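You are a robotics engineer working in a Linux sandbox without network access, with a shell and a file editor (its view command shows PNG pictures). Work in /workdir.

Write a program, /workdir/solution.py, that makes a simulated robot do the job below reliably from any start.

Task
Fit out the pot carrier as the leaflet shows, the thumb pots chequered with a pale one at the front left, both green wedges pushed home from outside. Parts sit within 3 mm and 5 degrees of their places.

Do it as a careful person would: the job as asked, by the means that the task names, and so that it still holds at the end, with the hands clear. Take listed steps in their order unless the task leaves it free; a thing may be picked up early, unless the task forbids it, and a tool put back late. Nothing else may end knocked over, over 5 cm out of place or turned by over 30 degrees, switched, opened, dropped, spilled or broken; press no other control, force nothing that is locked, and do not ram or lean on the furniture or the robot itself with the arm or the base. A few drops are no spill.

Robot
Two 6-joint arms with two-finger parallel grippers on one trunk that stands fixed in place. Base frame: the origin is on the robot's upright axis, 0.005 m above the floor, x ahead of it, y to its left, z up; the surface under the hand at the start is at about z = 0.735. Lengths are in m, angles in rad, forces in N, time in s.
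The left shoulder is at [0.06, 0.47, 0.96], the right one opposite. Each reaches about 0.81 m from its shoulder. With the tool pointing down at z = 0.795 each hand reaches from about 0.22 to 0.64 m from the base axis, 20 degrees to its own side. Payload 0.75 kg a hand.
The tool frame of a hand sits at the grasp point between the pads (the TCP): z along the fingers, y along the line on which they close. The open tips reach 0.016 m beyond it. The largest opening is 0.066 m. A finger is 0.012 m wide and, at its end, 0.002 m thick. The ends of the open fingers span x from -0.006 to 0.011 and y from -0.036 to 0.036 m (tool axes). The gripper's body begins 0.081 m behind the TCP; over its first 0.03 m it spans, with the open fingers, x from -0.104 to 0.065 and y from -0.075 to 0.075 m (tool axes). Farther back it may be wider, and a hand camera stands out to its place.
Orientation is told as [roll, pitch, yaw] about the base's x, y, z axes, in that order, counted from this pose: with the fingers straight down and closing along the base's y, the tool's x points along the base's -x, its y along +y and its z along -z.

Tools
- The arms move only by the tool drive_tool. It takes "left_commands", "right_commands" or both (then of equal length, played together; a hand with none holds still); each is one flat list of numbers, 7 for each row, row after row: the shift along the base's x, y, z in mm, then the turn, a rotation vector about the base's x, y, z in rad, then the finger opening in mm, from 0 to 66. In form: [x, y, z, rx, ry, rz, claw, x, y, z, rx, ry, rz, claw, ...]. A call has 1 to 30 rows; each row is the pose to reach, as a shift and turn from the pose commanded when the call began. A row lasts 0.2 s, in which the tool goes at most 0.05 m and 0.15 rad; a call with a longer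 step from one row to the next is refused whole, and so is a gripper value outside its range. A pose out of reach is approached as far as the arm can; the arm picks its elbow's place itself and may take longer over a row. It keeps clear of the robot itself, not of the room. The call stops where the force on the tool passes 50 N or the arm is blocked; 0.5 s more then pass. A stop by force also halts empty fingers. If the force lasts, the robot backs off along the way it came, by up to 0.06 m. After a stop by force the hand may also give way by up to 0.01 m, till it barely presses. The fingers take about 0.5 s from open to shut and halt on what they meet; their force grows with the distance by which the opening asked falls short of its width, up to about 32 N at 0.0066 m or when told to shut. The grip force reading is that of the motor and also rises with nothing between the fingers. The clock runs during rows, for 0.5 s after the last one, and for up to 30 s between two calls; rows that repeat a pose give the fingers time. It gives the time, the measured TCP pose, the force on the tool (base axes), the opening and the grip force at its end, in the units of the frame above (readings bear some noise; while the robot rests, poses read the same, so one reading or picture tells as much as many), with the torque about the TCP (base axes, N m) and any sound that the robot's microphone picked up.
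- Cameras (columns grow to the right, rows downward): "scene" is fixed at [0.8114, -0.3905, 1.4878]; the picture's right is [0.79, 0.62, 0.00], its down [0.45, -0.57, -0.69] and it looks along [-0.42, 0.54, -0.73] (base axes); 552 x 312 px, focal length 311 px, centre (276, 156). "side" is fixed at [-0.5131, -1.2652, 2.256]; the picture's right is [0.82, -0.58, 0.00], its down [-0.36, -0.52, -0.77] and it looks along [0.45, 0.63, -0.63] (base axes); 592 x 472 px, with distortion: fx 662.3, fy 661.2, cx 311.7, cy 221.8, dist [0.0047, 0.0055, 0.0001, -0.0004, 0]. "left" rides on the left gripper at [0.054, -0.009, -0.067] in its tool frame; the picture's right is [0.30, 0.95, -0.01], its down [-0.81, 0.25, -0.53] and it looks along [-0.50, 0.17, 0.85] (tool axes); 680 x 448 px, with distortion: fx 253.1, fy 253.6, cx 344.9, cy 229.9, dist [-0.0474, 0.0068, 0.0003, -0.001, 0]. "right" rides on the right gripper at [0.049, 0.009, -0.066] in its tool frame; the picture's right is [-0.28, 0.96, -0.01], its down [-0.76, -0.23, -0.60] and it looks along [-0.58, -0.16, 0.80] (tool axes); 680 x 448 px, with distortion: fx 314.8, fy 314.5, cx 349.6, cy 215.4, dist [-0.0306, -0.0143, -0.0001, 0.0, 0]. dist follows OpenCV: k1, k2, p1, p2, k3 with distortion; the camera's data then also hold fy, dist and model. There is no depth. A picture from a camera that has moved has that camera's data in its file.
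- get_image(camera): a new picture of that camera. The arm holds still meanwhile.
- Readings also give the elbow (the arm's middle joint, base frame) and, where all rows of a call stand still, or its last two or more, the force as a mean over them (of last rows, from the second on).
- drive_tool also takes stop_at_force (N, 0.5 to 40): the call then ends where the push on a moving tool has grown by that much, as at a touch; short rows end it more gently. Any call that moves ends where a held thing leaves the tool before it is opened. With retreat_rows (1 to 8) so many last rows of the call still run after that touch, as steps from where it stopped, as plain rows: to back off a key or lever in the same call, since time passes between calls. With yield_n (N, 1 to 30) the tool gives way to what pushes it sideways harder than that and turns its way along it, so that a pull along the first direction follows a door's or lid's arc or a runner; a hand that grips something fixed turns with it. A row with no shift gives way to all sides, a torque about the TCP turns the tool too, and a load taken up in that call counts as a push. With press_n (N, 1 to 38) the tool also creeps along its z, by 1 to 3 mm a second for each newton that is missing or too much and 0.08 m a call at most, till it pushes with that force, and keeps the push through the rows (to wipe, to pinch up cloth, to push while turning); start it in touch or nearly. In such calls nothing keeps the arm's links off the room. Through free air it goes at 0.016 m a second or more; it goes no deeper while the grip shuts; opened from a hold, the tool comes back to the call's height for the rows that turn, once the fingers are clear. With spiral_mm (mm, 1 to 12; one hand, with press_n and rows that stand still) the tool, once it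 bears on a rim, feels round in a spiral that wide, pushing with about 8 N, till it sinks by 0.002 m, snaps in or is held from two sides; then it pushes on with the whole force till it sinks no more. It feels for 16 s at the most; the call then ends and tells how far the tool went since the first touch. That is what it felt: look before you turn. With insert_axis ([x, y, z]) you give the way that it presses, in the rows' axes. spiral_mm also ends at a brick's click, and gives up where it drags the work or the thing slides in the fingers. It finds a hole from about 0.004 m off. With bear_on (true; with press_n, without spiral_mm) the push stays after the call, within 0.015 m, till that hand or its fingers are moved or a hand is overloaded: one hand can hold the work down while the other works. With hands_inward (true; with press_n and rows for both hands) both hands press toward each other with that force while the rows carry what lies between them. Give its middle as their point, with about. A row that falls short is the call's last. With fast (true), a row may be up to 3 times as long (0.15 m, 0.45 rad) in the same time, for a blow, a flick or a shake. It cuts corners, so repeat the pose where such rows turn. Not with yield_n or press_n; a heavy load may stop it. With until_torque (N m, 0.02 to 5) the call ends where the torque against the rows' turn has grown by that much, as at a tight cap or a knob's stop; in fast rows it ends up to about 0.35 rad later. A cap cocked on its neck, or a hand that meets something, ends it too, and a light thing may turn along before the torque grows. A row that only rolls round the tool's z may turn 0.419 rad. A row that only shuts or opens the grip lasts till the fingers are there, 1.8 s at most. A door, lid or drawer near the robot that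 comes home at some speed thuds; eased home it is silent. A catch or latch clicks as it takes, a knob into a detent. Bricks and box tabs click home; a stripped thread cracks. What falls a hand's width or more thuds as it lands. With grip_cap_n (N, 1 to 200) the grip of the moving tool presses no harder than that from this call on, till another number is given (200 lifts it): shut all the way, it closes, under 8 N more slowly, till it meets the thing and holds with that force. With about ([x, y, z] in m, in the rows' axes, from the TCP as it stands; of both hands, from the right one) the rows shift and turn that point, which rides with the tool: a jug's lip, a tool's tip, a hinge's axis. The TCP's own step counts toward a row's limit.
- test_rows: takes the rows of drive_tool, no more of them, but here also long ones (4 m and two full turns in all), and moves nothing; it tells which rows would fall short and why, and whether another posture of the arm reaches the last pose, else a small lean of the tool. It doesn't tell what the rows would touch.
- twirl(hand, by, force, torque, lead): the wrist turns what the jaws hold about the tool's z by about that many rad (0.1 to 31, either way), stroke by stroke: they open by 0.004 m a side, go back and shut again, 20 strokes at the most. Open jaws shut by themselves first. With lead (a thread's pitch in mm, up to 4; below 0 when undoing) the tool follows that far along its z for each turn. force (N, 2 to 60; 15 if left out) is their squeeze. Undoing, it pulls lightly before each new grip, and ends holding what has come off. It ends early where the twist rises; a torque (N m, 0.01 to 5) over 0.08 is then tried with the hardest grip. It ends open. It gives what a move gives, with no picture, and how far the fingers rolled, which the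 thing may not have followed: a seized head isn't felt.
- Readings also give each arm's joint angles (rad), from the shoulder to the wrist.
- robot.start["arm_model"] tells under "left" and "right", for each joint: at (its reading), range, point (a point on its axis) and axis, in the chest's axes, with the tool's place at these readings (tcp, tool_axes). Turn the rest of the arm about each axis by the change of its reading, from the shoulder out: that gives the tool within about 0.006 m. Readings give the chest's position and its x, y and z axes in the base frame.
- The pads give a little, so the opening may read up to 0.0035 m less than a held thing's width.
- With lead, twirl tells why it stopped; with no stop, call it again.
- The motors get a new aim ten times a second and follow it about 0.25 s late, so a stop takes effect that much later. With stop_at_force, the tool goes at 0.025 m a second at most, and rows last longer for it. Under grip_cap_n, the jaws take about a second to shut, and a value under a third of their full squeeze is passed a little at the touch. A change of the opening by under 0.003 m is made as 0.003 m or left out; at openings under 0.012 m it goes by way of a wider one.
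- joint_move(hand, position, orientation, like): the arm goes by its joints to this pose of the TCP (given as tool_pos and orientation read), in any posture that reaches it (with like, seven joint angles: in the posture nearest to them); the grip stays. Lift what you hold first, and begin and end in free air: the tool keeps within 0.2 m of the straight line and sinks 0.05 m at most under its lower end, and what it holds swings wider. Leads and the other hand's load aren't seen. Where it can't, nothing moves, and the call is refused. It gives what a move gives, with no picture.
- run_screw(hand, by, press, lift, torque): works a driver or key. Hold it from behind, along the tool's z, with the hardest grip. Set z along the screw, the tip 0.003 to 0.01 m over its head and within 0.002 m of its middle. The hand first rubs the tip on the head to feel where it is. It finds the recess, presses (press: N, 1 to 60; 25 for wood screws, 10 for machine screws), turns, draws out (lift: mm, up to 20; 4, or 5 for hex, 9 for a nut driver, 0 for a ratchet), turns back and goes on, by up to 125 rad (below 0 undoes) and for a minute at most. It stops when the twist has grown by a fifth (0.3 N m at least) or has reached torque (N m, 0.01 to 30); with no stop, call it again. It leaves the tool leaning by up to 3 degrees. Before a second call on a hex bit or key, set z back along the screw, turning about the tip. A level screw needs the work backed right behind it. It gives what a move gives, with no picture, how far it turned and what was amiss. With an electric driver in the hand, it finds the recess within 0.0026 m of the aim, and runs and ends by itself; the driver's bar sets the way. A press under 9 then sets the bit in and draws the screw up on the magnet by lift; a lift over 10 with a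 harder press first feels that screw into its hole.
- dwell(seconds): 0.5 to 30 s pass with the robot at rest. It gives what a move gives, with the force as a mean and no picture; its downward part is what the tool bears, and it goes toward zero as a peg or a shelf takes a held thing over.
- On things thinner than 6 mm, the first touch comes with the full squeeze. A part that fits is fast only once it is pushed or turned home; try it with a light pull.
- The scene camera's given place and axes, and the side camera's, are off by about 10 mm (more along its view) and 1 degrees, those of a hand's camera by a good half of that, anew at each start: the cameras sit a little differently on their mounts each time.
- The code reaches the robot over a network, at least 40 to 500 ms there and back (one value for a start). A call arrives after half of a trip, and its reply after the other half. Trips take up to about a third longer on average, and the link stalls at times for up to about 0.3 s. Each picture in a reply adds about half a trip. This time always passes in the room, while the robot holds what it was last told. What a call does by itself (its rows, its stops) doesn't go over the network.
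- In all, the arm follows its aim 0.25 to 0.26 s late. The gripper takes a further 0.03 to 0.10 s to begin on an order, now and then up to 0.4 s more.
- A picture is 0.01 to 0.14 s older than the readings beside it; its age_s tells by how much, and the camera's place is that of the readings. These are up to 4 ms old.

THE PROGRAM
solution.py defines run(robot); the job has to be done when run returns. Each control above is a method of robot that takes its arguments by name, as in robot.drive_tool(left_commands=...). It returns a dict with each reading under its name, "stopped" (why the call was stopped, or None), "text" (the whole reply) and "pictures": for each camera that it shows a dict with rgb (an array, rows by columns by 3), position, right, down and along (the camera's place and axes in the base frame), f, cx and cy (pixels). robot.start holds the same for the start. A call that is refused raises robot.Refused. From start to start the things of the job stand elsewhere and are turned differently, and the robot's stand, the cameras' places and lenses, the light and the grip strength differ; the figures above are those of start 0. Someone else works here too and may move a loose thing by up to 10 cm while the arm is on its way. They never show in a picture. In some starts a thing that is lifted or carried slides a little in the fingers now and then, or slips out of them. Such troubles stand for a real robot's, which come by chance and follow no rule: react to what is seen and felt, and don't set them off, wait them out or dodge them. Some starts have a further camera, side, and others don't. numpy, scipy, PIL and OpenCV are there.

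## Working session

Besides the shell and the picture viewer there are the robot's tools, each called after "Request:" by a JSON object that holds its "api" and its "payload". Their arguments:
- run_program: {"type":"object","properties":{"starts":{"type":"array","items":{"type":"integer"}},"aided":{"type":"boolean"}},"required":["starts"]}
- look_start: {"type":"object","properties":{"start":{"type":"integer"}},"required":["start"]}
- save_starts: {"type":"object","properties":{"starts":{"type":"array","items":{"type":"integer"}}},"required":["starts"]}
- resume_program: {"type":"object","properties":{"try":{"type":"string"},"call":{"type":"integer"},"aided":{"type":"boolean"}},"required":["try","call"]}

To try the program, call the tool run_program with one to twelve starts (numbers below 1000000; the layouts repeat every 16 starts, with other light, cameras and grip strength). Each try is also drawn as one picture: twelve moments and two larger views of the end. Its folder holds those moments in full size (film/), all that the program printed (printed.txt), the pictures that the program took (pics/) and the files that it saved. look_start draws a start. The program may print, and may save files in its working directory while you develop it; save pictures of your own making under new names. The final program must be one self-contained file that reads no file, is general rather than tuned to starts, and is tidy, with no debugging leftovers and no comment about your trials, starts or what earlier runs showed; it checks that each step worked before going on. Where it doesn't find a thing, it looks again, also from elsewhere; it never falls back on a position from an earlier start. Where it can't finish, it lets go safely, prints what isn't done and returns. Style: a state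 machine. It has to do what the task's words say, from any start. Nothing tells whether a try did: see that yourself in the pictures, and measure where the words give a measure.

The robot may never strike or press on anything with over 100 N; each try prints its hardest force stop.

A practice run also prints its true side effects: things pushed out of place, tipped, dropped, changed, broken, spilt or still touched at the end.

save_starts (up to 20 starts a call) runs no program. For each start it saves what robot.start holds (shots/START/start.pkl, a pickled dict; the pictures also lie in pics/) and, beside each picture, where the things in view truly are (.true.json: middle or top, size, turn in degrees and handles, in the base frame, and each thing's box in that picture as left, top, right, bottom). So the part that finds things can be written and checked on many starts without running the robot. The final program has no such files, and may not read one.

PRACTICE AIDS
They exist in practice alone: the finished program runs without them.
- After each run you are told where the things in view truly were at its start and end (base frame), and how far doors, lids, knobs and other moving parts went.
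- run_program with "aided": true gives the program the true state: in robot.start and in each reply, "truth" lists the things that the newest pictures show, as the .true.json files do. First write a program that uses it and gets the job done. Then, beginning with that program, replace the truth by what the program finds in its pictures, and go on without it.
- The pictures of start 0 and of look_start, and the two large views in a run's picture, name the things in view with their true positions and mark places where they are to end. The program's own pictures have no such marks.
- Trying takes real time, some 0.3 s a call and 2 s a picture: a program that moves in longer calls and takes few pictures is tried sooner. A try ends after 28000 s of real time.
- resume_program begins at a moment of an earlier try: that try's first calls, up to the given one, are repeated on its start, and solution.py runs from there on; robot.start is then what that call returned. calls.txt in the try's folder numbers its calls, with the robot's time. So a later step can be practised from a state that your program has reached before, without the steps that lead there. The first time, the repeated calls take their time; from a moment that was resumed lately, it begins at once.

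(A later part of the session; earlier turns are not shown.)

```bash
cd /workdir && cat env.sh && wc src/*.py dev/*.py | tail -60 && ls
```

```text
export OMP_NUM_THREADS=1 OPENBLAS_NUM_THREADS=1
export PYTHONPATH=/workdir/dev:$PYTHONPATH
    12     26    829 dev/grip1.py
    24     80   1637 dev/grip2.py
    54    538   4106 dev/hooks.py
    10     40    680 dev/hopsd.py
    19     82   1061 dev/jv.py
    30     82   1836 dev/kin1.py
    14     37    607 dev/ld.py
  2656  14194 123468 dev/lib.py
    89    210   5526 dev/mfit.py
    12     31    530 dev/mont.py
    21    116   1524 dev/ov.py
    34     77   2231 dev/parts1.py
    12     43    843 dev/plot.py
    34     93   2300 dev/pot1.py
    31    140   2550 dev/pot2.py
    24    146   1052 dev/rec.py
    16    107   1094 dev/rel.py
    18     52    942 dev/replay.py
    13     52    801 dev/rp.py
    15     90    667 dev/skip.py
     8     63    513 dev/slack.py
    26     84   1467 dev/t_car.py
    24    101   1346 dev/t_ekf.py
    21    115   1420 dev/t_find.py
    16     36   1117 dev/t_fing.py
    15     52    813 dev/t_force.py
    14     44    654 dev/t_fric.py
    20     64    970 dev/t_grip.py
    13     29    910 dev/t_grip2.py
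    17     31   1098 dev/t_grip3.py
    20     62    997 dev/t_ik.py
    13     70    847 dev/t_ik2.py
    12     64    747 dev/t_ik3.py
    21     54   1117 dev/t_mask.py
    25    121   1763 dev/t_met.py
    11     43    896 dev/t_met2.py
    18     76   1088 dev/t_miss.py
    15     73   1038 dev/t_one.py
    11     41    500 dev/t_ov.py
    39    152   2909 dev/t_plan.py
    25     84   1268 dev/t_play.py
    13     56    727 dev/t_scenes.py
    14     55   1048 dev/t_shade.py
     8     18    343 dev/t_show.py
    14     45    914 dev/t_sign.py
    18     63   1226 dev/t_sign2.py
    25     76   1332 dev/t_stand.py
    12     31    890 dev/t_wall.py
    15     38    949 dev/t_way.py
    12     50   1003 dev/top.py
    29    127   1723 dev/tr.py
    15     76    990 dev/tv.py
     9     42    575 dev/v4.py
    18     58   1183 dev/why.py
    18     41    756 dev/x_body.py
    28    317   1985 dev/x_creep.py
    30    224   1668 dev/x_dip.py
    24    311   1860 dev/x_hop.py
    30     75   1895 dev/x_survey.py
  6986  35834 350393 total
dev
env.sh
pics
runs
scenes
shots
snaps.pkl
solution.py
src
start0
trace.txt
v
```

```bash
cd /workdir && cat src/g_plan.py
```

```text
# ---------------------------------------------------------------- seats, grips and plans

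class Seat:
    """Where a part is to be set down: its pose on a parent, and the way in.

    The part comes from the direction `way`. Its gates are the distances from home, in mm of the
    drawings, at which it has to enter a narrow opening.
    """

    def __init__(self, name, kind, parent, home, gates=(), way=UP, pale=None):
        self.name, self.kind, self.parent, self.home = name, kind, parent, home
        self.gates, self.own_way, self.pale = np.array(gates) * MM, np.array(way, float), pale
        self.entry = max(self.gates, default=(RIM - FLOOR) * MM * (parent.kind == "carrier"))
        self.tight = len(gates) > 0
        self.part, self.tries = None, 0

    @property
    def way(self):
        return self.parent.place[:3, :3] @ self.own_way

    def places(self, scale):
        """All the poses in which the part looks as it should."""
        homes = [self.home @ twin for twin in twins(self.kind)]
        return [self.parent.place @ pose(home[:3, 3] * scale, home[:3, :3]) for home in homes]

    def twin_of(self, place):
        return np.argmax([np.trace((inv(home) @ place)[:3, :3]) for home in self.places(1)])

    def nearest(self, place, scale):
        return self.places(scale)[self.twin_of(place)]


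@functools.lru_cache(None)
def twins(kind):
    """The turns that leave a part as it looks."""
    rolled = pose(UP * SOLIDS[kind].high[2], rot_x(np.pi))
    others = {"wedge": [rolled], "handle": [HALF_TURN, rolled, HALF_TURN @ rolled]}
    return [np.eye(4)] + others.get(kind, [HALF_TURN])


def leaflet_steps(carrier):
    """The carrier's seats in the leaflet's order."""
    def seat(name, kind, x, y, z, yaw, *gates, **more):
        return Seat(name, kind, carrier, flat_pose(x * MM, y * MM, z * MM, yaw), gates, **more)

    seats = [seat("long divider", "long divider", 0, 0, FLOOR, 0, RIM - FLOOR)]
    for name, x in (("middle", 0), ("left", -PITCH), ("right", PITCH)):
        seats.append(seat(name + " short divider", "short divider", x, 0, FLOOR, np.pi / 2,
                          RIM - FLOOR, NOTCH))
    seats.append(seat("sign", "sign", 0, SIGN_SLOT, FLOOR, 0, RIM - FLOOR))
    for pale, column in itertools.product((True, False), range(4)):
        front = (column % 2 == 0) == pale
        name = f"{'pale' if pale else 'dark'} pot {column + 1} at the {'front' if front else 'back'}"
        seats.append(seat(name, "pot", (column - 1.5) * PITCH, PITCH / (-2 if front else 2), FLOOR,
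                          0, pale=pale))
    seats.append(seat("handle", "handle", 0, 0, SHOULDER_TOP, 0, TENON_TOP - 1 - SHOULDER_TOP))
    for name, side in (("left", -1), ("right", 1)):
        seats.append(seat(name + " wedge", "wedge", side * (POST_OUT + WEDGE_NECK), 0,
                          SHOULDER_TOP + HANDLE_THICK, np.pi * (side > 0), 27.1, way=(side, 0, 0)))
    return seats


PINCH = np.array([TIP_MIDDLE, 0, TIP - 4]) * MM
AT_PINCH = pose(PINCH)


class Grip:
    """A way to hold a part. The finger ends reach down to `foot` and close along `across`."""

    def __init__(self, foot, across, tilt, width, cost):
        self.width, self.cost = width, cost + (tilt / (50 * DEG)) ** 2
        self.point = foot + UP * (4 * np.cos(tilt) + 5.3 * abs(np.sin(tilt))) * MM
        along = rot_exp(across * tilt) @ -UP
        rot = np.array([np.cross(across, along), across, along]).T
        self.local = pose(self.point - rot @ PINCH, rot)

    def tool(self, place, slack):
        """The tool's pose where the closing fingers have yet to turn the part by the slack."""
        point, across = apply(place, self.point), place[:3, :3] @ self.local[:3, 1]
        axis = unit(np.cross(UP, across)) if self.width < 0.01 else UP
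        return pose(point, rot_exp(axis * slack)) @ pose(-point) @ place @ self.local


def grips_for(kind, scale, towed):
    """The grips by which a part can be carried, or else towed over the table."""
    x_axis, y_axis = np.eye(3)[:2]
    tow_sites = {
        "carrier": [((x, 0, TENON_TOP - 13), y_axis, 20, 0) for x in (-134.4, 134.4)],
        "handle": [((x, 0, 2.5), y_axis, 33.8, 0) for x in (-157, -115, 115, 157)],
    }
    sites = tow_sites[kind] if towed else {
        "long divider": [((x, 0, 15), y_axis, 7.8, (x / 45) ** 2)
                         for x in (-80, -42, -20, 20, 42, 80)],
        "short divider": [((x, 0, z), y_axis, 7.8, (x / 45) ** 2 + (z - 15) / 2)
                          for x in (-42, -26, 0, 26, 42) for z in (15, 21.5)],
        "sign": [((x, 0, SIGN_HIGH - 12.5), y_axis, 3.9, (x / 20) ** 2) for x in (-14, 0, 14)],
        "pot": [((0, 0, POT_RIM - depth), across, width - depth / 6, (20 - depth) / 6)
                for across, width in ((x_axis, 43), (y_axis, 44)) for depth in (12, 20)],
        "handle": [((x, 0, 2.5), y_axis, 33.8, (x / 22) ** 2) for x in (-40, -18, 0, 18, 40)],
        "wedge": [((-16, 0, 2.8), y_axis, 19.6, 0)],
    }[kind]
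    grips = [Grip(np.array(foot) * MM * scale, across * flip, tilt * DEG, width * MM * scale, cost)
             for foot, across, width, cost in sites
             for flip in (1, -1) for tilt in (-55, 55, *range(-60, 61, 10))]
    for grip in grips if kind == "wedge" else ():
        lean_over_tenon = max(0, 0.1 - grip.local[0, 2])
        grip.cost += (lean_over_tenon / 0.4) ** 2
    return grips


class Move:
    """One hand takes a part with a grip and sets it into a seat, or tows it there."""

    def __init__(self, hand, part, grip, slack, opening, seat, twin, towed):
        self.hand, self.part, self.grip, self.slack = hand, part, grip, slack
        self.opening, self.seat, self.twin, self.towed = opening, seat, twin, towed
        self.start, self.hold, self.troubles = part.place, grip.local @ AT_PINCH, 0

    def shapes(self, scene):
        """The room that the move takes at both of its ends."""
        place, chain = self.seat.places(scene.scale)[self.twin], self.hand.chain
        return (chain.shapes(self.grip.tool(self.start, self.slack), self.opening)
                + chain.shapes(place @ self.grip.local, self.opening)
                + [scene.shape(self.part, place)])


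def rise_of(tool):
    """The steepest way up that stays in the plane between the fingers."""
    return unit(UP - tool[:3, 1] * tool[2, 1])


def table_seat(scene, kind, place):
    local = inv(scene.table.place) @ place
    return Seat("table", kind, scene.table, pose(local[:3, 3] / scene.scale, local[:3, :3]))


def strain_along(hand, tools, way):
    moved = tools.copy()
    moved[..., :3, 3] += way
    return np.maximum(hand.chain.strain(tools), hand.chain.strain(moved))


LET_GO, RACK = 0.011, 0.018
NO_PLAN = (np.inf, None)


class Planner:
    """Weighs the ways to move one part by the arm's posture and by the room that the hand has.

    A hold is a hand with a grip. Movable bodies may be in the way, at a price.
    """

    def __init__(self, scene, part, movable=(), towed=False):
        self.scene, self.part, self.movable, self.towed = scene, part, movable, towed
        self.others = scene.shapes([part, *movable])
        self.holds = list(itertools.product(scene.hands.values(),
                                            grips_for(part.kind, scene.scale, towed)))
        loose = scene.shape(part).corners()[:, 2].min() < scene.table_z + 2.3 * MM
        self.slacks = (0, -10, 10, -20, 20, -28, 28, -36, 36) if loose else (0, -7, 7)
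        if towed or part.kind == "handle":
            self.slacks = (0,)
        self.spare = 0.003 * isinstance(part.parent, Hand)

    def in_the_way(self, shapes):
        return [body for body in self.movable
                if clearance(shapes, [self.scene.shape(body)], 0.008) < 0.008]

    def crowding(self, hand, tool, gap, place):
        scene, spare, own = self.scene, self.spare, [self.scene.shape(self.part, place)]
        shapes = hand.chain.shapes(tool, gap)
        body = room_for(scene, shapes[2:], self.others + own, 0.025)
        if body + spare < 0.005 or (not spare and clearance(shapes[:2], own, 0.003) < 0.003):
            return np.inf
        fingers = clearance(shapes[:2], self.others, 0.007)
        corners = np.concatenate([shape.corners() for shape in shapes[:2]]) - UP * scene.table_z
        if min(fingers - 0.0005, corners[:, 2].min()) + spare < 0:
            return np.inf
        on_rack = corners[:, 2] < np.minimum(RACK, scene.ground.height[scene.ground.cells(corners)])
        return (((0.025 - body) / 0.01) ** 2 + ((0.007 - fingers) / 0.004) ** 2
                + 30 * scene.ground.risk(shapes[2], scene.table_z) + 0.25 * on_rack.sum()
                + 7 * len(self.in_the_way(shapes + own)))

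    def pick(self, hand, grip):
        """The cost of taking the part where it is, with the best slack and opening."""
        options, place = [], self.part.place
        for slack in np.array(self.slacks) * DEG:
            cost = strain_along(hand, grip.tool(place, slack), UP * 0.01) + abs(slack) / (6 * DEG)
            cost += (slack / (14 * DEG)) ** 2 * (self.part.kind == "pot")
            options += [(cost + extra, (slack, min(OPEN, grip.width + 2 * margin * MM)))
                        for margin, extra in ((13, 0), (9, 0.2), (5.5, 0.8), (3.8, 2.5))]
        return cheapest(options, lambda o: self.crowding(hand, grip.tool(place, o[0]), o[1], place))

    def put(self, hand, grip, seat):
        """The cost of setting the part into a seat, and which way round that is best done."""
        places = seat.places(self.scene.scale)
        costs = strain_along(hand, places @ grip.local, seat.way * (seat.entry + 0.012))
        return cheapest(zip(costs, itertools.count()), lambda k: self.crowding(
            hand, places[k] @ grip.local, grip.width + LET_GO, places[k]))

    def distrust(self, hand, grip):
        """A cost for holds like those with which this part has given trouble."""
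        ways = [offset(failed.local, grip.local) / np.repeat((0.015, 0.3), 3)
                for its_hand, failed in self.part.failed_holds if its_hand is hand]
        return sum(3 * np.exp(-way @ way) for way in ways)

    def picks(self):
        """Cost, slack and opening for each hold that can take the part where it is."""
        found = {hold: self.pick(*hold) for hold in self.holds}
        return {hold: (cost + hold[1].cost + self.distrust(*hold), how)
                for hold, (cost, how) in found.items() if how}

    def move(self, hold, seat, twin=0):
        return Move(hold[0], self.part, hold[1], *self.picks[hold][1], seat, twin, self.towed)

    def direct(self, seat):
        """The cost of the best single move into the seat, and that move."""
        put = functools.lru_cache(None)(lambda hold: self.put(*hold, seat))
        options = [(cost, hold) for hold, (cost, _) in self.picks.items()]
        cost, hold = cheapest(options, lambda hold: 1.5 * put(hold)[0])
        return (cost, self.move(hold, seat, put(hold)[1])) if hold else NO_PLAN

    def free_places(self):
        """Poses at which the part may stand on bare table."""
        scene, ground = self.scene, self.scene.ground
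        room = ground.room(self.others)
        places = np.array([flat_pose(x, y, scene.table_z, yaw)
                           for x, y in ground.spots[::2, ::2][room[::2, ::2] > 0.025]
                           for yaw in np.arange(0, 2 * np.pi, np.pi / 8)]).reshape(-1, 4, 4)
        outline = self.part.solid.outline[::3] * scene.scale
        spare = room[ground.cells(outline @ places[:, :2, :3].transpose(0, 2, 1)
                                  + places[:, None, :2, 3])].min(1)
        return places[spare > 0.012], (0.02 / spare[spare > 0.012]) ** 2

    def best_stop(self, *stages, keep_off=()):
        """The best pose on the table for a hold of each stage: cost, pose and the first hold.

        A stage gives the cost so far for each of its holds.
        """
        places, bounds = self.free_places()
        bounds += 2 * np.linalg.norm((places - self.part.place)[:, :2, 3], axis=1)
        tables = []
        for costs in stages:
            holds = sorted(costs, key=costs.get)[:20]
            table = np.array([costs[hand, grip] + strain_along(hand, places @ grip.local, UP * 0.03)
                              for hand, grip in holds]).reshape(len(holds), len(places))
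            bounds += table.min(0, initial=np.inf)
            tables.append((holds, table))

        def chosen(k):
            for holds, table in tables:
                options = [(table[h, k] - table[:, k].min(), holds[h])
                           for h in np.argsort(table[:, k])[:3]]
                yield cheapest(options, lambda hold: self.crowding(
                    hold[0], places[k] @ hold[1].local, min(OPEN, hold[1].width + 0.02), places[k]))

        def further_cost(k):
            if clearance([self.scene.shape(self.part, places[k])], keep_off, 0.04) < 0.04:
                return np.inf
            return sum(cost for cost, _ in chosen(k))

        cost, k = cheapest([(bounds[k], k) for k in np.argsort(bounds)[:1500]], further_cost)
        if k is None:
            return np.inf, None, None
        return cost, table_seat(self.scene, self.part.kind, places[k]), next(chosen(k))[1]

    def onto_table(self, *later_stages, keep_off=()):
        firsts = {hold: cost for hold, (cost, _) in self.picks.items()}
        cost, stop, hold = self.best_stop(firsts, *later_stages, keep_off=keep_off)
        return (cost + 2.5, self.move(hold, stop)) if stop else NO_PLAN

    def puts(self, seat):
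        return {hold: 1.5 * self.put(*hold, seat)[0] + hold[1].cost for hold in self.holds}

    def by_way_of_table(self, seat):
        """The cost of the best pair of moves with a stop on the table, and the first of them."""
        return self.onto_table(self.puts(seat)) if self.picks else NO_PLAN


def best_of(plans):
    return min(plans, key=lambda plan: plan[0], default=NO_PLAN)


def plan_transfer(scene, parts, seat, movable=()):
    planners = [Planner(scene, part, movable) for part in parts]
    best = best_of(planner.direct(seat) for planner in planners)
    if best[0] > 7:
        easiest = min(planners, key=lambda planner: best_of(planner.picks.values())[0])
        best = best_of([best, easiest.by_way_of_table(seat)])
    return best


def plan_clearing(scene, parts, seat):
    """A move that takes a pot out of the way of one of these parts."""
    movable = [pot for pot in scene.of_kind("pot") if pot.parent is scene.table and pot not in parts]
    cost, wanted = plan_transfer(scene, parts, seat, movable) if movable else NO_PLAN
    if wanted is None:
        return NO_PLAN
    room = wanted.shapes(scene)
    more, move = best_of(Planner(scene, pot).onto_table(keep_off=room)
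                         for pot in Planner(scene, wanted.part, movable).in_the_way(room))
    return cost + max(0, more - 7), move


def plan_tows(scene, part, places):
    """For each pose that the part is free to be towed to, the cost and the move."""
    planner, here = Planner(scene, part, towed=True), scene.shape(part)
    others = [scene.shape(body) for body in scene.bodies if part not in (body, body.parent)]
    bare = (scene.ground.room([]) > 0.012) | scene.ground.under(here)
    least = [clearance([here], [other], 0.008) - 0.001 for other in others]

    def is_free(place):
        shape = scene.shape(part, place)
        return bare[scene.ground.under(shape)].all() and all(
            clearance([shape], [other], room) >= room for other, room in zip(others, least))

    for place in places:
        cost, hold = best_of((cost + hand.chain.strain(place @ grip.local), (hand, grip))
                             for (hand, grip), (cost, _) in planner.picks.items())
        if cost < np.inf and all(is_free(between(part.place, place, k / 5)) for k in range(1, 6)):
            way, (hand, grip) = offset(part.place, place), hold
            cost += planner.crowding(hand, place @ grip.local, grip.width + LET_GO, place)
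            far = (np.hypot(*way[:2]) / 0.04) ** 2 + (way[5] / (15 * DEG)) ** 2
            yield (cost + (4 + far if part.kind == "carrier" else 2 + far / 5),
                   planner.move(hold, table_seat(scene, part.kind, place)))


def plan_towing(scene, parts, seat):
    """A tow of the carrier or the handle that brings the seat within reach or frees the part."""
    carrier = seat.parent
    far_end = max((-1, 1), key=lambda end: carrier.place[1, 0] * carrier.place[1, 3] * end)
    pivot = pose((-0.05 * far_end, 0, 0))
    options = list(plan_tows(scene, carrier, [
        carrier.place @ pivot @ flat_pose(far * far_end, 0, 0, turn * DEG) @ inv(pivot)
        for far in (-0.03, 0, 0.03, 0.06, 0.09) for turn in (-16, -8, 0, 8, 16) if far or turn]))
    if seat.kind == "handle" and parts[0].parent is scene.table:
        options += plan_tows(scene, parts[0], [
            parts[0].place @ flat_pose(along, aside, 0, turn * DEG) for turn in (-7, 0, 7)
            for along in (-0.08, 0, 0.08) for aside in (-0.04, -0.02, 0, 0.02, 0.04)])

    def after(option, rest_of_cost):
        cost, move = option
        with scene.supposing(move.part, move.seat.places(scene.scale)[0]):
            return cost + rest_of_cost(), move

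    def roughly():
        planner = Planner(scene, parts[0])
        planner.holds, planner.slacks = planner.holds[::2], (0,)
        return best_of(planner.picks.values())[0] + min(planner.puts(seat).values())

    likeliest = sorted(options, key=lambda option: after(option, roughly)[0])[:4]
    return best_of(after(option, lambda: plan_transfer(scene, parts, seat)[0]) for option in likeliest)


def plan_move(scene, parts, seat):
    """The cost of bringing one of these parts to the seat, and the next move toward that."""
    best = NO_PLAN
    for plan in (plan_transfer, plan_clearing, plan_towing):
        if best[0] > 12:
            best = best_of([best, plan(scene, parts, seat)])
    return best
```

```bash
cd /workdir && cat src/i_job.py
```

```text
# ---------------------------------------------------------------- the job

class State(enum.Enum):
    SURVEY = "survey"
    CHOOSE = "choose"
    SEARCH = "search"
    APPROACH = "approach"
    GRIP = "grip"
    TOW = "tow"
    LIFT = "lift"
    CARRY = "carry"
    SET_DOWN = "set_down"
    ENTER = "enter"
    FEED = "feed"
    RELEASE = "release"
    CHECK = "check"
    RECOVER = "recover"
    REVIEW = "review"
    FINISH = "finish"
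    END = "end"


class Fitter:
    """The state machine: each state is a method that returns the next state."""

    def __init__(self, robot):
        self.robot, self.scene = robot, Scene(robot.start)
        self.arms = {hand: Arm(robot, self.scene, hand) for hand in self.scene.hands.values()}
        self.eyes = Eyes(self.scene, self.arms)
        self.carrier = self.carrier_place = self.seat = self.move = self.watcher = None
        self.seats, self.done, self.reviewed, self.last_seen = [], set(), set(), None
        self.dither, self.random = np.zeros(6), np.random.default_rng(0)
        self.troubles = self.searches = self.returns = 0

    def run(self):
        state = State.SURVEY
        while state is not State.END:
            try:
                state = getattr(self, state.value)()
            except (Trouble, self.robot.Refused) as trouble:
                state = self.after_trouble(state, trouble)
        undone = [seat.name for seat in self.seats if seat not in self.done]
        if undone or not self.seats:
            print("Not done:", ", ".join(undone) or "everything, as the carrier wasn't found")
        else:
            print("The pot carrier is fitted out.")

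    def after_trouble(self, state, trouble):
        print(f"{state.value}: {trouble}")
        self.troubles += 1
        if state is State.FINISH:
            return State.END
        return State.RECOVER if self.troubles < 25 else State.FINISH

    # ------------------------------------------------------------ helpers

    @property
    def arm(self):
        return self.arms[self.move.hand]

    @property
    def holding(self):
        return self.move is not None and self.scene.held_by(self.move.hand) is not None

    def loose_parts(self, seat):
        parts = [part for part in self.scene.of_kind(seat.kind)
                 if all(part is not other.part for other in self.seats)]
        if seat.pale is None or not parts:
            return parts
        shades = {pot: np.median(pot.shades) for pot in self.scene.of_kind("pot") if pot.shades}
        middle = np.mean(np.percentile(list(shades.values()), (20, 80)))
        return [pot for pot in parts if pot in shades and (shades[pot] > middle) == seat.pale]

    def errors(self, part, seat):
        """How far the part's leading corners are beside their way in, and have yet to go."""
        corners = np.array(list(itertools.product(*zip(part.solid.low, part.solid.high))))
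        home = seat.nearest(part.place, self.scene.scale)
        goals = apply(home, corners * self.scene.scale)
        leading = (goals - goals.mean(0)) @ seat.way < 0
        apart = (apply(part.place, corners * self.scene.scale) - goals)[leading]
        to_go = apart @ seat.way
        return np.abs((apart - np.outer(to_go, seat.way)) @ home[:3, :3]).max(), to_go.max()

    def beside(self):
        return self.errors(self.move.part, self.move.seat)[0]

    def way_left(self):
        return self.errors(self.move.part, self.move.seat)[1]

    def has_entered(self):
        seat = self.move.seat
        return self.beside() < 8 * MM and self.way_left() < seat.entry * self.scene.scale - 2.2 * MM

    def is_home(self, part, seat, slack=1.0):
        scale = self.scene.scale
        middle = pose(part.solid.middle * scale)
        error = offset(seat.nearest(part.place, scale) @ middle, part.place @ middle)
        return (np.linalg.norm(error[:3]) < 1.9 * MM * slack
                and np.linalg.norm(error[3:]) < 3.6 * DEG * slack
                and self.errors(part, seat)[1] < 2.2 * MM * slack)

    def tool_at_part(self, height):
        tool = self.move.grip.tool(self.move.part.place, self.move.slack)
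        return shifted(tool, rise_of(tool) * height)

    def tool_for(self, height):
        """The tool's pose with the held part that far from home; a wedge keeps its head up."""
        seat, part = self.move.seat, self.move.part
        home = nudged(seat.places(self.scene.scale)[self.move.twin], self.dither)
        early = np.clip(height / 0.026, 0, 1)
        off_the_bottom = UP * (1 - seat.way[2]) * (1 + 0.9 * early) * MM
        return pose(home[:3, 3] + seat.way * height + off_the_bottom,
                    rot_exp(np.cross(seat.way, UP) * early * 2 * DEG) @ home[:3, :3]) @ inv(part.local)

    def off_aim(self, height):
        """How far the held part's ends are beside where they are aimed."""
        part = self.move.part
        ends = np.outer((-1, 1), part.solid.high * (1, 0, 0))
        apart = apply(self.tool_for(height) @ part.local, ends) - apply(part.place, ends)
        return np.linalg.norm(apart[:, :2], axis=1).max()

    def is_lined_up(self, height, near):
        too_high = (self.move.hand.place - self.tool_for(height))[2, 3]
        return max(self.off_aim(height), abs(too_high) / (1 + 1.5 * self.move.seat.way[2])) < near

    def hover(self, height, near):
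        """Hops to that far from home until the part is seen to have come near enough."""
        for tries in range(14):
            self.arm.hop(self.tool_for(height))
            if self.is_lined_up(height, near) or tries % 5 == 4:
                self.watch()
                if self.is_lined_up(height, 1.25 * near):
                    return
            near *= 1.1
        raise Trouble(f"the arm doesn't hold the {self.move.part.kind} steady")

    def try_elsewhere(self):
        """Shifts and turns the aim a little, in case the pictures mislead."""
        x, y, turn = self.random.uniform(-0.7, 0.7, 3) * MM
        self.dither = np.array([x, y, 0, 0, 0, 0.6 * turn / self.move.part.solid.radius])

    def part_has_moved(self):
        way = offset(self.move.start, self.move.part.place)
        return np.linalg.norm(way[:3]) > 0.01 or np.linalg.norm(way[3:]) > 10 * DEG

    def has_slid(self, slack):
        way = offset(self.move.hold, inv(self.move.part.local) @ AT_PINCH) / slack
        return np.linalg.norm(way[:3]) > 3 * MM or np.linalg.norm(way[3:]) > 2.5 * DEG

    def check_hold(self):
        move = self.move
        if move.hand.gap < max(move.grip.width - 0.009, 0.0008):
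            self.lose(move.part)
            raise Trouble(f"the {move.part.kind} is not in the fingers")

    def unseat(self, part):
        for seat in self.seats:
            if seat.part is part:
                seat.part = None
                self.done.discard(seat)

    def lose(self, part):
        self.unseat(part)
        self.last_seen = part.place[:3, 3]
        if part is not self.carrier:
            self.scene.remove(part)

    def post_watcher(self):
        """Takes the other hand to where its camera sees the part go in."""
        move, seat, other = self.move, self.move.seat, self.scene.other_hand(self.move.hand)
        entering = self.tool_for(seat.entry / 2) @ move.part.local
        keep_off = [shape for height in (0, seat.entry + 0.05)
                    for shape in self.arm.shapes(self.tool_for(height))]
        posted = seat.tight and self.eyes.go_see_part(other, move.part, entering, 0.22, 55,
                                                      keep_off=keep_off)
        self.watcher = other if posted else None

    def watch(self):
        """Measures the part against its seat, from its own hand and from the other."""
        part, base = self.move.part, self.move.seat.parent
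        if self.holding:
            self.check_hold()
            self.scene.loosen(part, jolt(part) / 25 ** 2)
        self.scene.loosen(self.carrier, jolt(self.carrier) / 20 ** 2)
        bases = [base] if base in self.scene.bodies else []
        self.eyes.look(self.move.hand, *bases, part, second=self.watcher)
        if self.holding and bases and (base.misses or part.misses > 1):
            raise Trouble(f"the {part.kind} can't be seen against the {base.kind}")
        if self.holding and self.has_slid(3):
            raise Trouble(f"the {part.kind} has slid in the fingers")

    def let_go(self):
        """Takes any load off the arm, opens the fingers and draws them up; where the part was."""
        move, arm = self.move, self.arm
        if move.seat.tight or move.towed:
            arm.follow([move.hand.read], touching=True)
        place = move.part.place
        arm.set_claw(min(OPEN, max(move.grip.width, move.hand.gap) + LET_GO))
        arm.glide(shifted(move.hand.place, UP * 0.04), 0.01)
        return place

    def replan_put(self, give_up):
        """Fits the move to how the part now sits in the fingers; if need be it is set aside."""
        move, scene = self.move, self.scene
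        planner, grip = Planner(scene, move.part), copy.copy(move.grip)
        grip.local, grip.width = inv(move.part.local), max(grip.width, move.hand.gap)
        move.hold = grip.local @ AT_PINCH
        seats = [] if give_up else [move.seat]
        if move.part.kind == "sign":
            seats += [Seat("stand", "sign", stand, pose(UP * STAND_FLOOR * MM),
                           [STAND_HIGH - STAND_FLOOR]) for stand in scene.of_kind("stand")]
        for seat in seats:
            twin = planner.put(move.hand, grip, seat)[1]
            if twin is not None:
                move.seat, move.twin = seat, twin
                return
        now = {(move.hand, grip): 0}
        then = [planner.puts(self.seat)] if self.seat and self.seat.kind == move.part.kind else []
        stop = planner.best_stop(now, *then)[1] or planner.best_stop(now)[1]
        if stop is None:
            raise Trouble(f"there is no place to set the {move.part.kind} down")
        move.seat, move.twin = stop, 0

    def set_down_here(self):
        """Lowers the held part onto whatever is under it, and lets go."""
        hand, part = self.move.hand, self.move.part
        others, tool = self.scene.shapes([part]), hand.place
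        while room_for(self.scene, self.arm.shapes(tool), others, 0.002) > 0.001:
            tool = shifted(tool, -UP * 0.002)
        self.arm.glide(tool, touching=True)
        self.let_go()
        self.lose(part)

    # ------------------------------------------------------------ states

    def survey(self):
        """Looks the table over and finds the carrier and the parts."""
        scene, pictures = self.scene, []
        with scene.looking_back():
            for name, hand in scene.hands.items():
                picture = scene.take_in(hand, self.robot.start["pictures"][name])
                scene.see_fingers(picture)
                hand.table_hue = picture.table_hue
                pictures.append(picture)
        self.eyes.map_ground(pictures)
        for scatter in (0, 0.04, 0.08):
            pictures += self.eyes.scan_table(scatter)
            with scene.looking_back():
                self.carrier = find_carrier(scene, pictures)
            if self.carrier:
                self.eyes.settle(pictures)
                self.eyes.find_missing(pictures)
                self.seats, self.carrier_place = leaflet_steps(self.carrier), self.carrier.place
                return State.CHOOSE
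        return State.FINISH

    def choose(self):
        """Plans the next move toward the first step of the leaflet that isn't done."""
        seat = self.seat = next((seat for seat in self.seats if seat not in self.done), None)
        if self.carrier.misses > 1:
            return State.SEARCH
        if (seat is None or seat.kind == "handle") and not self.done <= self.reviewed:
            return State.REVIEW
        if seat is None:
            return self.choose_way_back()
        if len(self.scene.of_kind(seat.kind)) < COUNTS[seat.kind]:
            return State.SEARCH
        self.searches = 0
        parts = [seat.part] if seat.part else self.loose_parts(seat)
        self.move = plan_move(self.scene, parts, seat)[1] if parts else None
        seat.tries += 1
        if self.move is None or seat.tries > 10:
            print(f"There is no way left to fit the {seat.name}.")
            return State.FINISH
        return State.APPROACH

    def choose_way_back(self):
        """Has the carrier slid back if it has come far from where it stood."""
        way = offset(self.carrier.place, self.carrier_place)
        self.returns += 1
        if self.returns > 3 or (np.hypot(*way[:2]) < 0.038 and abs(way[5]) < 23 * DEG):
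            return State.FINISH
        places = [nudged(self.carrier.place, way * share) for share in (0.8, 1)]
        self.move = best_of(plan_tows(self.scene, self.carrier, places))[1]
        return State.APPROACH if self.move else State.FINISH

    def search(self):
        """Looks for what is missing, first round where it was last seen, then everywhere."""
        self.searches += 1
        if self.searches > 6:
            print("A part is nowhere to be seen.")
            return State.FINISH
        near, self.last_seen, before = self.last_seen, None, self.carrier.place
        if self.carrier.misses > 1:
            pictures = self.eyes.scan_round(before[:3, 3])
            with self.scene.looking_back():
                if not refind_carrier(self.scene, pictures, self.carrier):
                    return State.SEARCH
            self.carrier_place = self.carrier.place @ inv(before) @ self.carrier_place
            self.eyes.map_ground(pictures)
        else:
            self.eyes.find_missing(self.eyes.scan_table(0.04) if near is None
                                   else self.eyes.scan_round(near))
        return State.CARRY if self.holding else State.CHOOSE

    def approach(self):
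        """Brings the open hand over the part, and sees that this is still there."""
        move, arm = self.move, self.arm
        hand, part = move.hand, move.part
        self.eyes.make_room(hand)
        self.watcher, self.dither = None, np.zeros(6)
        arm.open_aloft(move.opening)
        arm.go_above(self.tool_at_part(0.03))
        self.eyes.look(hand, part, wide=True)
        if not (part.parent.seen if part.seen is None else part.seen):
            if not self.eyes.inspect(hand, part, 1):
                self.lose(part)
                raise Trouble(f"the {part.kind} is no longer where it was")
            arm.open_aloft(move.opening)
        if self.part_has_moved():
            return State.CHOOSE
        arm.reach(self.tool_at_part(0.03))
        return State.GRIP

    def grip(self):
        """Takes the fingers down round the part by sight, and shuts them."""
        move, arm, reached = self.move, self.arm, []
        for tries in range(9):
            self.eyes.look(move.hand, move.part)
            if move.part.misses or move.part.parent.misses or self.part_has_moved():
                raise Trouble(f"the {move.part.kind} has moved")
            goal = self.tool_at_part(0) @ AT_PINCH
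            height = (move.hand.place @ AT_PINCH - goal)[:3, 3] @ rise_of(goal)
            miss = np.abs(offset(self.tool_at_part(height) @ AT_PINCH, move.hand.place @ AT_PINCH)[:3])
            held_up = len(reached) > 2 and min(reached[-2:]) > 1.7 * MM and height > 0.7 * reached[-2]
            ease = MM * (1 + max(held_up, (tries - 2) / 3))
            if abs(height) < 1.7 * ease and (miss < np.array([2, 1.4, 2]) * ease).all():
                arm.set_claw(0)
                return State.TOW if move.towed else State.LIFT
            if held_up:
                break
            astride = (miss < np.array([4, 2.2, 4]) * (ease + MM * (height < 0.01))).all()
            reached = reached + [height] if astride else []
            arm.glide(self.tool_at_part(0 if astride else 0.025), 0.008)
        raise Trouble(f"the fingers don't get round the {move.part.kind}")

    def tow(self):
        """Draws the part over the table."""
        move, scene, part = self.move, self.scene, self.move.part
        start, goal = part.place, move.seat.places(scene.scale)[0]
        hold = inv(start) @ move.hand.place
        steps = int(np.linalg.norm(((goal - start) @ hold)[:3, 3]) / 0.02) + 1
        for step in range(steps):
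            before = move.hand.place
            self.arm.glide(between(start, goal, (step + 1) / steps) @ hold, 0.004, touching=True)
            motion = move.hand.place @ inv(before)
            guess = pose((*(motion @ part.place)[:2, 3], start[2, 3]),
                         rot_z(yaw_of(motion)) @ part.place[:3, :3])
            scene.put(part, scene.table, guess, jolt(part))
            self.eyes.look(move.hand, part)
        self.let_go()
        scene.loosen(part, jolt(part))
        self.eyes.inspect(move.hand, part, 1)
        if part is self.carrier:
            self.reviewed.clear()
        return State.CHOOSE

    def lift(self):
        """Lifts the part and sees how it sits in the fingers; one that is in its seat stays."""
        move, scene = self.move, self.scene
        hand, part, seat = move.hand, move.part, move.seat
        in_seat = seat.part is part and self.has_entered()
        way_out = next((each.way for each in self.seats if each.part is part), UP)
        miss = offset(self.tool_at_part(0) @ AT_PINCH, hand.place @ AT_PINCH) * (1, 0, 1, 0, 1, 0)
        squared = nudged(hand.place @ AT_PINCH, -miss) @ inv(move.grip.local @ AT_PINCH)
        unsquared = offset(squared, part.place) * 0.4 * (part.kind not in SLATS)
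        self.unseat(part)
        scene.put(part, hand, squared, np.outer(unsquared, unsquared))
        scene.loosen(part, jolt(part) / 6 + about_pinch(part, doubt(0.12, 0.25)))
        self.check_hold()
        if in_seat:
            move.twin = seat.twin_of(part.place)
            self.post_watcher()
            self.watch()
            return State.FEED if seat.tight else State.ENTER
        self.arm.glide(shifted(hand.place, way_out * 0.04), 0.01, touching=True)
        self.check_hold()
        self.eyes.look(hand, part)
        return State.CARRY

    def carry(self):
        """Brings the part to just before its seat."""
        move, arm = self.move, self.arm
        self.replan_put(give_up=move.troubles > 1)
        seat, self.dither = move.seat, np.zeros(6)
        clear = seat.entry + 0.018
        arm.go_above(self.tool_for(clear))
        self.check_hold()
        self.eyes.look(move.hand, self.carrier, move.part, wide=True)
        if seat.parent.misses:
            self.eyes.inspect(move.hand, seat.parent, 1)
            raise Trouble(f"the {seat.parent.kind} has moved")
        if self.has_slid(1):
            return State.CARRY
        self.post_watcher()
        for tries in range(4):
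            arm.reach(shifted(self.tool_for(clear), UP * (1 - seat.way[2]) * 0.012))
            self.watch()
            if self.off_aim(clear) < (4 + tries) * MM:
                return State.ENTER if seat.tight else State.SET_DOWN
        raise Trouble(f"the arm doesn't bring the {move.part.kind} to its place")

    def set_down(self):
        """Lowers the part onto its place, and tries again until it stands right."""
        move, seat = self.move, self.move.seat
        for tries in range(6):
            self.hover(5 * MM, 0.8 * MM if seat is self.seat else 3 * MM)
            self.arm.dip(self.way_left() + (0.8 + 0.5 * tries) * MM)
            self.watch()
            if self.way_left() < (1.3 + 0.4 * tries) * MM:
                if seat is not self.seat or self.is_home(move.part, seat, 0.7 + 0.1 * tries):
                    return State.RELEASE
        raise Trouble(f"the {move.part.kind} doesn't come down on its place")

    def enter(self):
        """Lines the part up and dips it into its seat, again and again till it is in."""
        move, seat = self.move, self.move.seat
        gate = seat.entry * self.scene.scale
        for tries in range(7):
            if tries > 1:
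                self.try_elsewhere()
            self.hover(gate + 4 * MM, 0.55 * MM)
            if seat.way[2] < 0.5:
                return State.FEED
            self.arm.dip(self.way_left() - gate + 4.5 * MM)
            self.watch()
            if self.has_entered():
                return State.FEED
        raise Trouble(f"the {move.part.kind} won't go in")

    def feed(self):
        """Pushes the part home by steps, and eases off where it sticks."""
        gates, stalls = self.move.seat.gates * self.scene.scale, 0
        while (left := self.way_left()) > 0.8 * MM and stalls < 5:
            height = max(left - (0.008 if stalls else 0.016), -1.5 * MM,
                         *(gate - 6 * MM for gate in gates if gate < left + 1.5 * MM))
            self.arm.glide(self.tool_for(height), 0.004, touching=True)
            self.watch()
            if self.way_left() > 0.7 * left + 0.3 * height:
                if self.way_left() < 1.6 * MM:
                    break
                stalls += 1
                self.try_elsewhere()
                self.arm.glide(self.tool_for(self.way_left() + 2.5 * MM), touching=True)
                self.watch()
        if not self.has_entered():
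            raise Trouble(f"the {self.move.part.kind} won't go in")
        return State.RELEASE

    def release(self):
        move, scene, place = self.move, self.scene, self.let_go()
        sunk = (move.seat.nearest(place, scene.scale) - place)[2, 3]
        scene.put(move.part, move.seat.parent, shifted(place, UP * max(0, sunk)),
                  doubt((0.2, 0.2, 0.6), 0.3))
        move.seat.part = move.part
        for body in scene.bodies:
            if body is move.part or body.parent is self.carrier:
                scene.loosen(body, jolt(body) / (5 if body is move.part else 20))
        return State.CHECK

    def check(self):
        """Sees whether the part sits in its place, from more sides where one look leaves doubt."""
        seat, part = self.move.seat, self.move.part
        self.watch()
        if seat is self.seat:
            self.done.add(seat)
            self.reviewed.discard(seat)
            if not (part.seen and self.is_home(part, seat, 0.85)):
                self.look_closer(self.move.hand, seat)
        return State.CHOOSE

    def look_closer(self, hand, seat, slack=1.0):
        self.done.discard(seat)
        self.eyes.make_room(hand)
        if not self.eyes.inspect(hand, seat.part, 2):
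            self.lose(seat.part)
            raise Trouble(f"the {seat.name} doesn't show in its seat")
        if self.is_home(seat.part, seat, slack):
            self.done.add(seat)

    def recover(self):
        """Backs the hands out after trouble; a held part gets another try or is set aside."""
        move = self.move
        if move:
            move.part.failed_holds.append((move.hand, move.grip))
        if self.holding:
            move.troubles += 1
            if move.troubles > 4:
                self.set_down_here()
            else:
                back = move.seat.entry + 0.02 - self.way_left()
                if back > 0 and self.beside() < 0.02:
                    self.arm.glide(shifted(move.hand.place, move.seat.way * back), touching=True)
                self.arm.rise()
                self.eyes.make_room(move.hand)
                self.check_hold()
                self.eyes.look(move.hand, self.carrier, move.part, wide=True)
                return State.SEARCH if self.carrier.misses > 1 else State.CARRY
        for arm in self.arms.values():
            if arm.claw < arm.hand.gap - 0.002:
                arm.set_claw(min(OPEN, arm.hand.gap + LET_GO))
            arm.rise()
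        return State.CHOOSE if self.seats else State.SURVEY

    def review(self):
        """Looks over what stands out of the carrier, and takes back any step that has not held."""
        hand = self.eyes.nearest_hand(self.carrier.place[:3, 3])
        seats = [seat for seat in self.seats if seat in self.done and "divider" not in seat.kind]
        self.reviewed = set(self.done)
        self.eyes.make_room(hand)
        self.eyes.inspect(hand, self.carrier, 2, [seat.part for seat in seats])
        for seat in seats:
            if seat.part.misses or not self.is_home(seat.part, seat, 1.15):
                self.look_closer(hand, seat, 1.2)
        return State.CHOOSE

    def finish(self):
        if self.holding:
            self.set_down_here()
        for arm in self.arms.values():
            arm.rise()
        for arm in self.arms.values():
            arm.park()
        return State.END


def run(robot):
    Fitter(robot).run()
```

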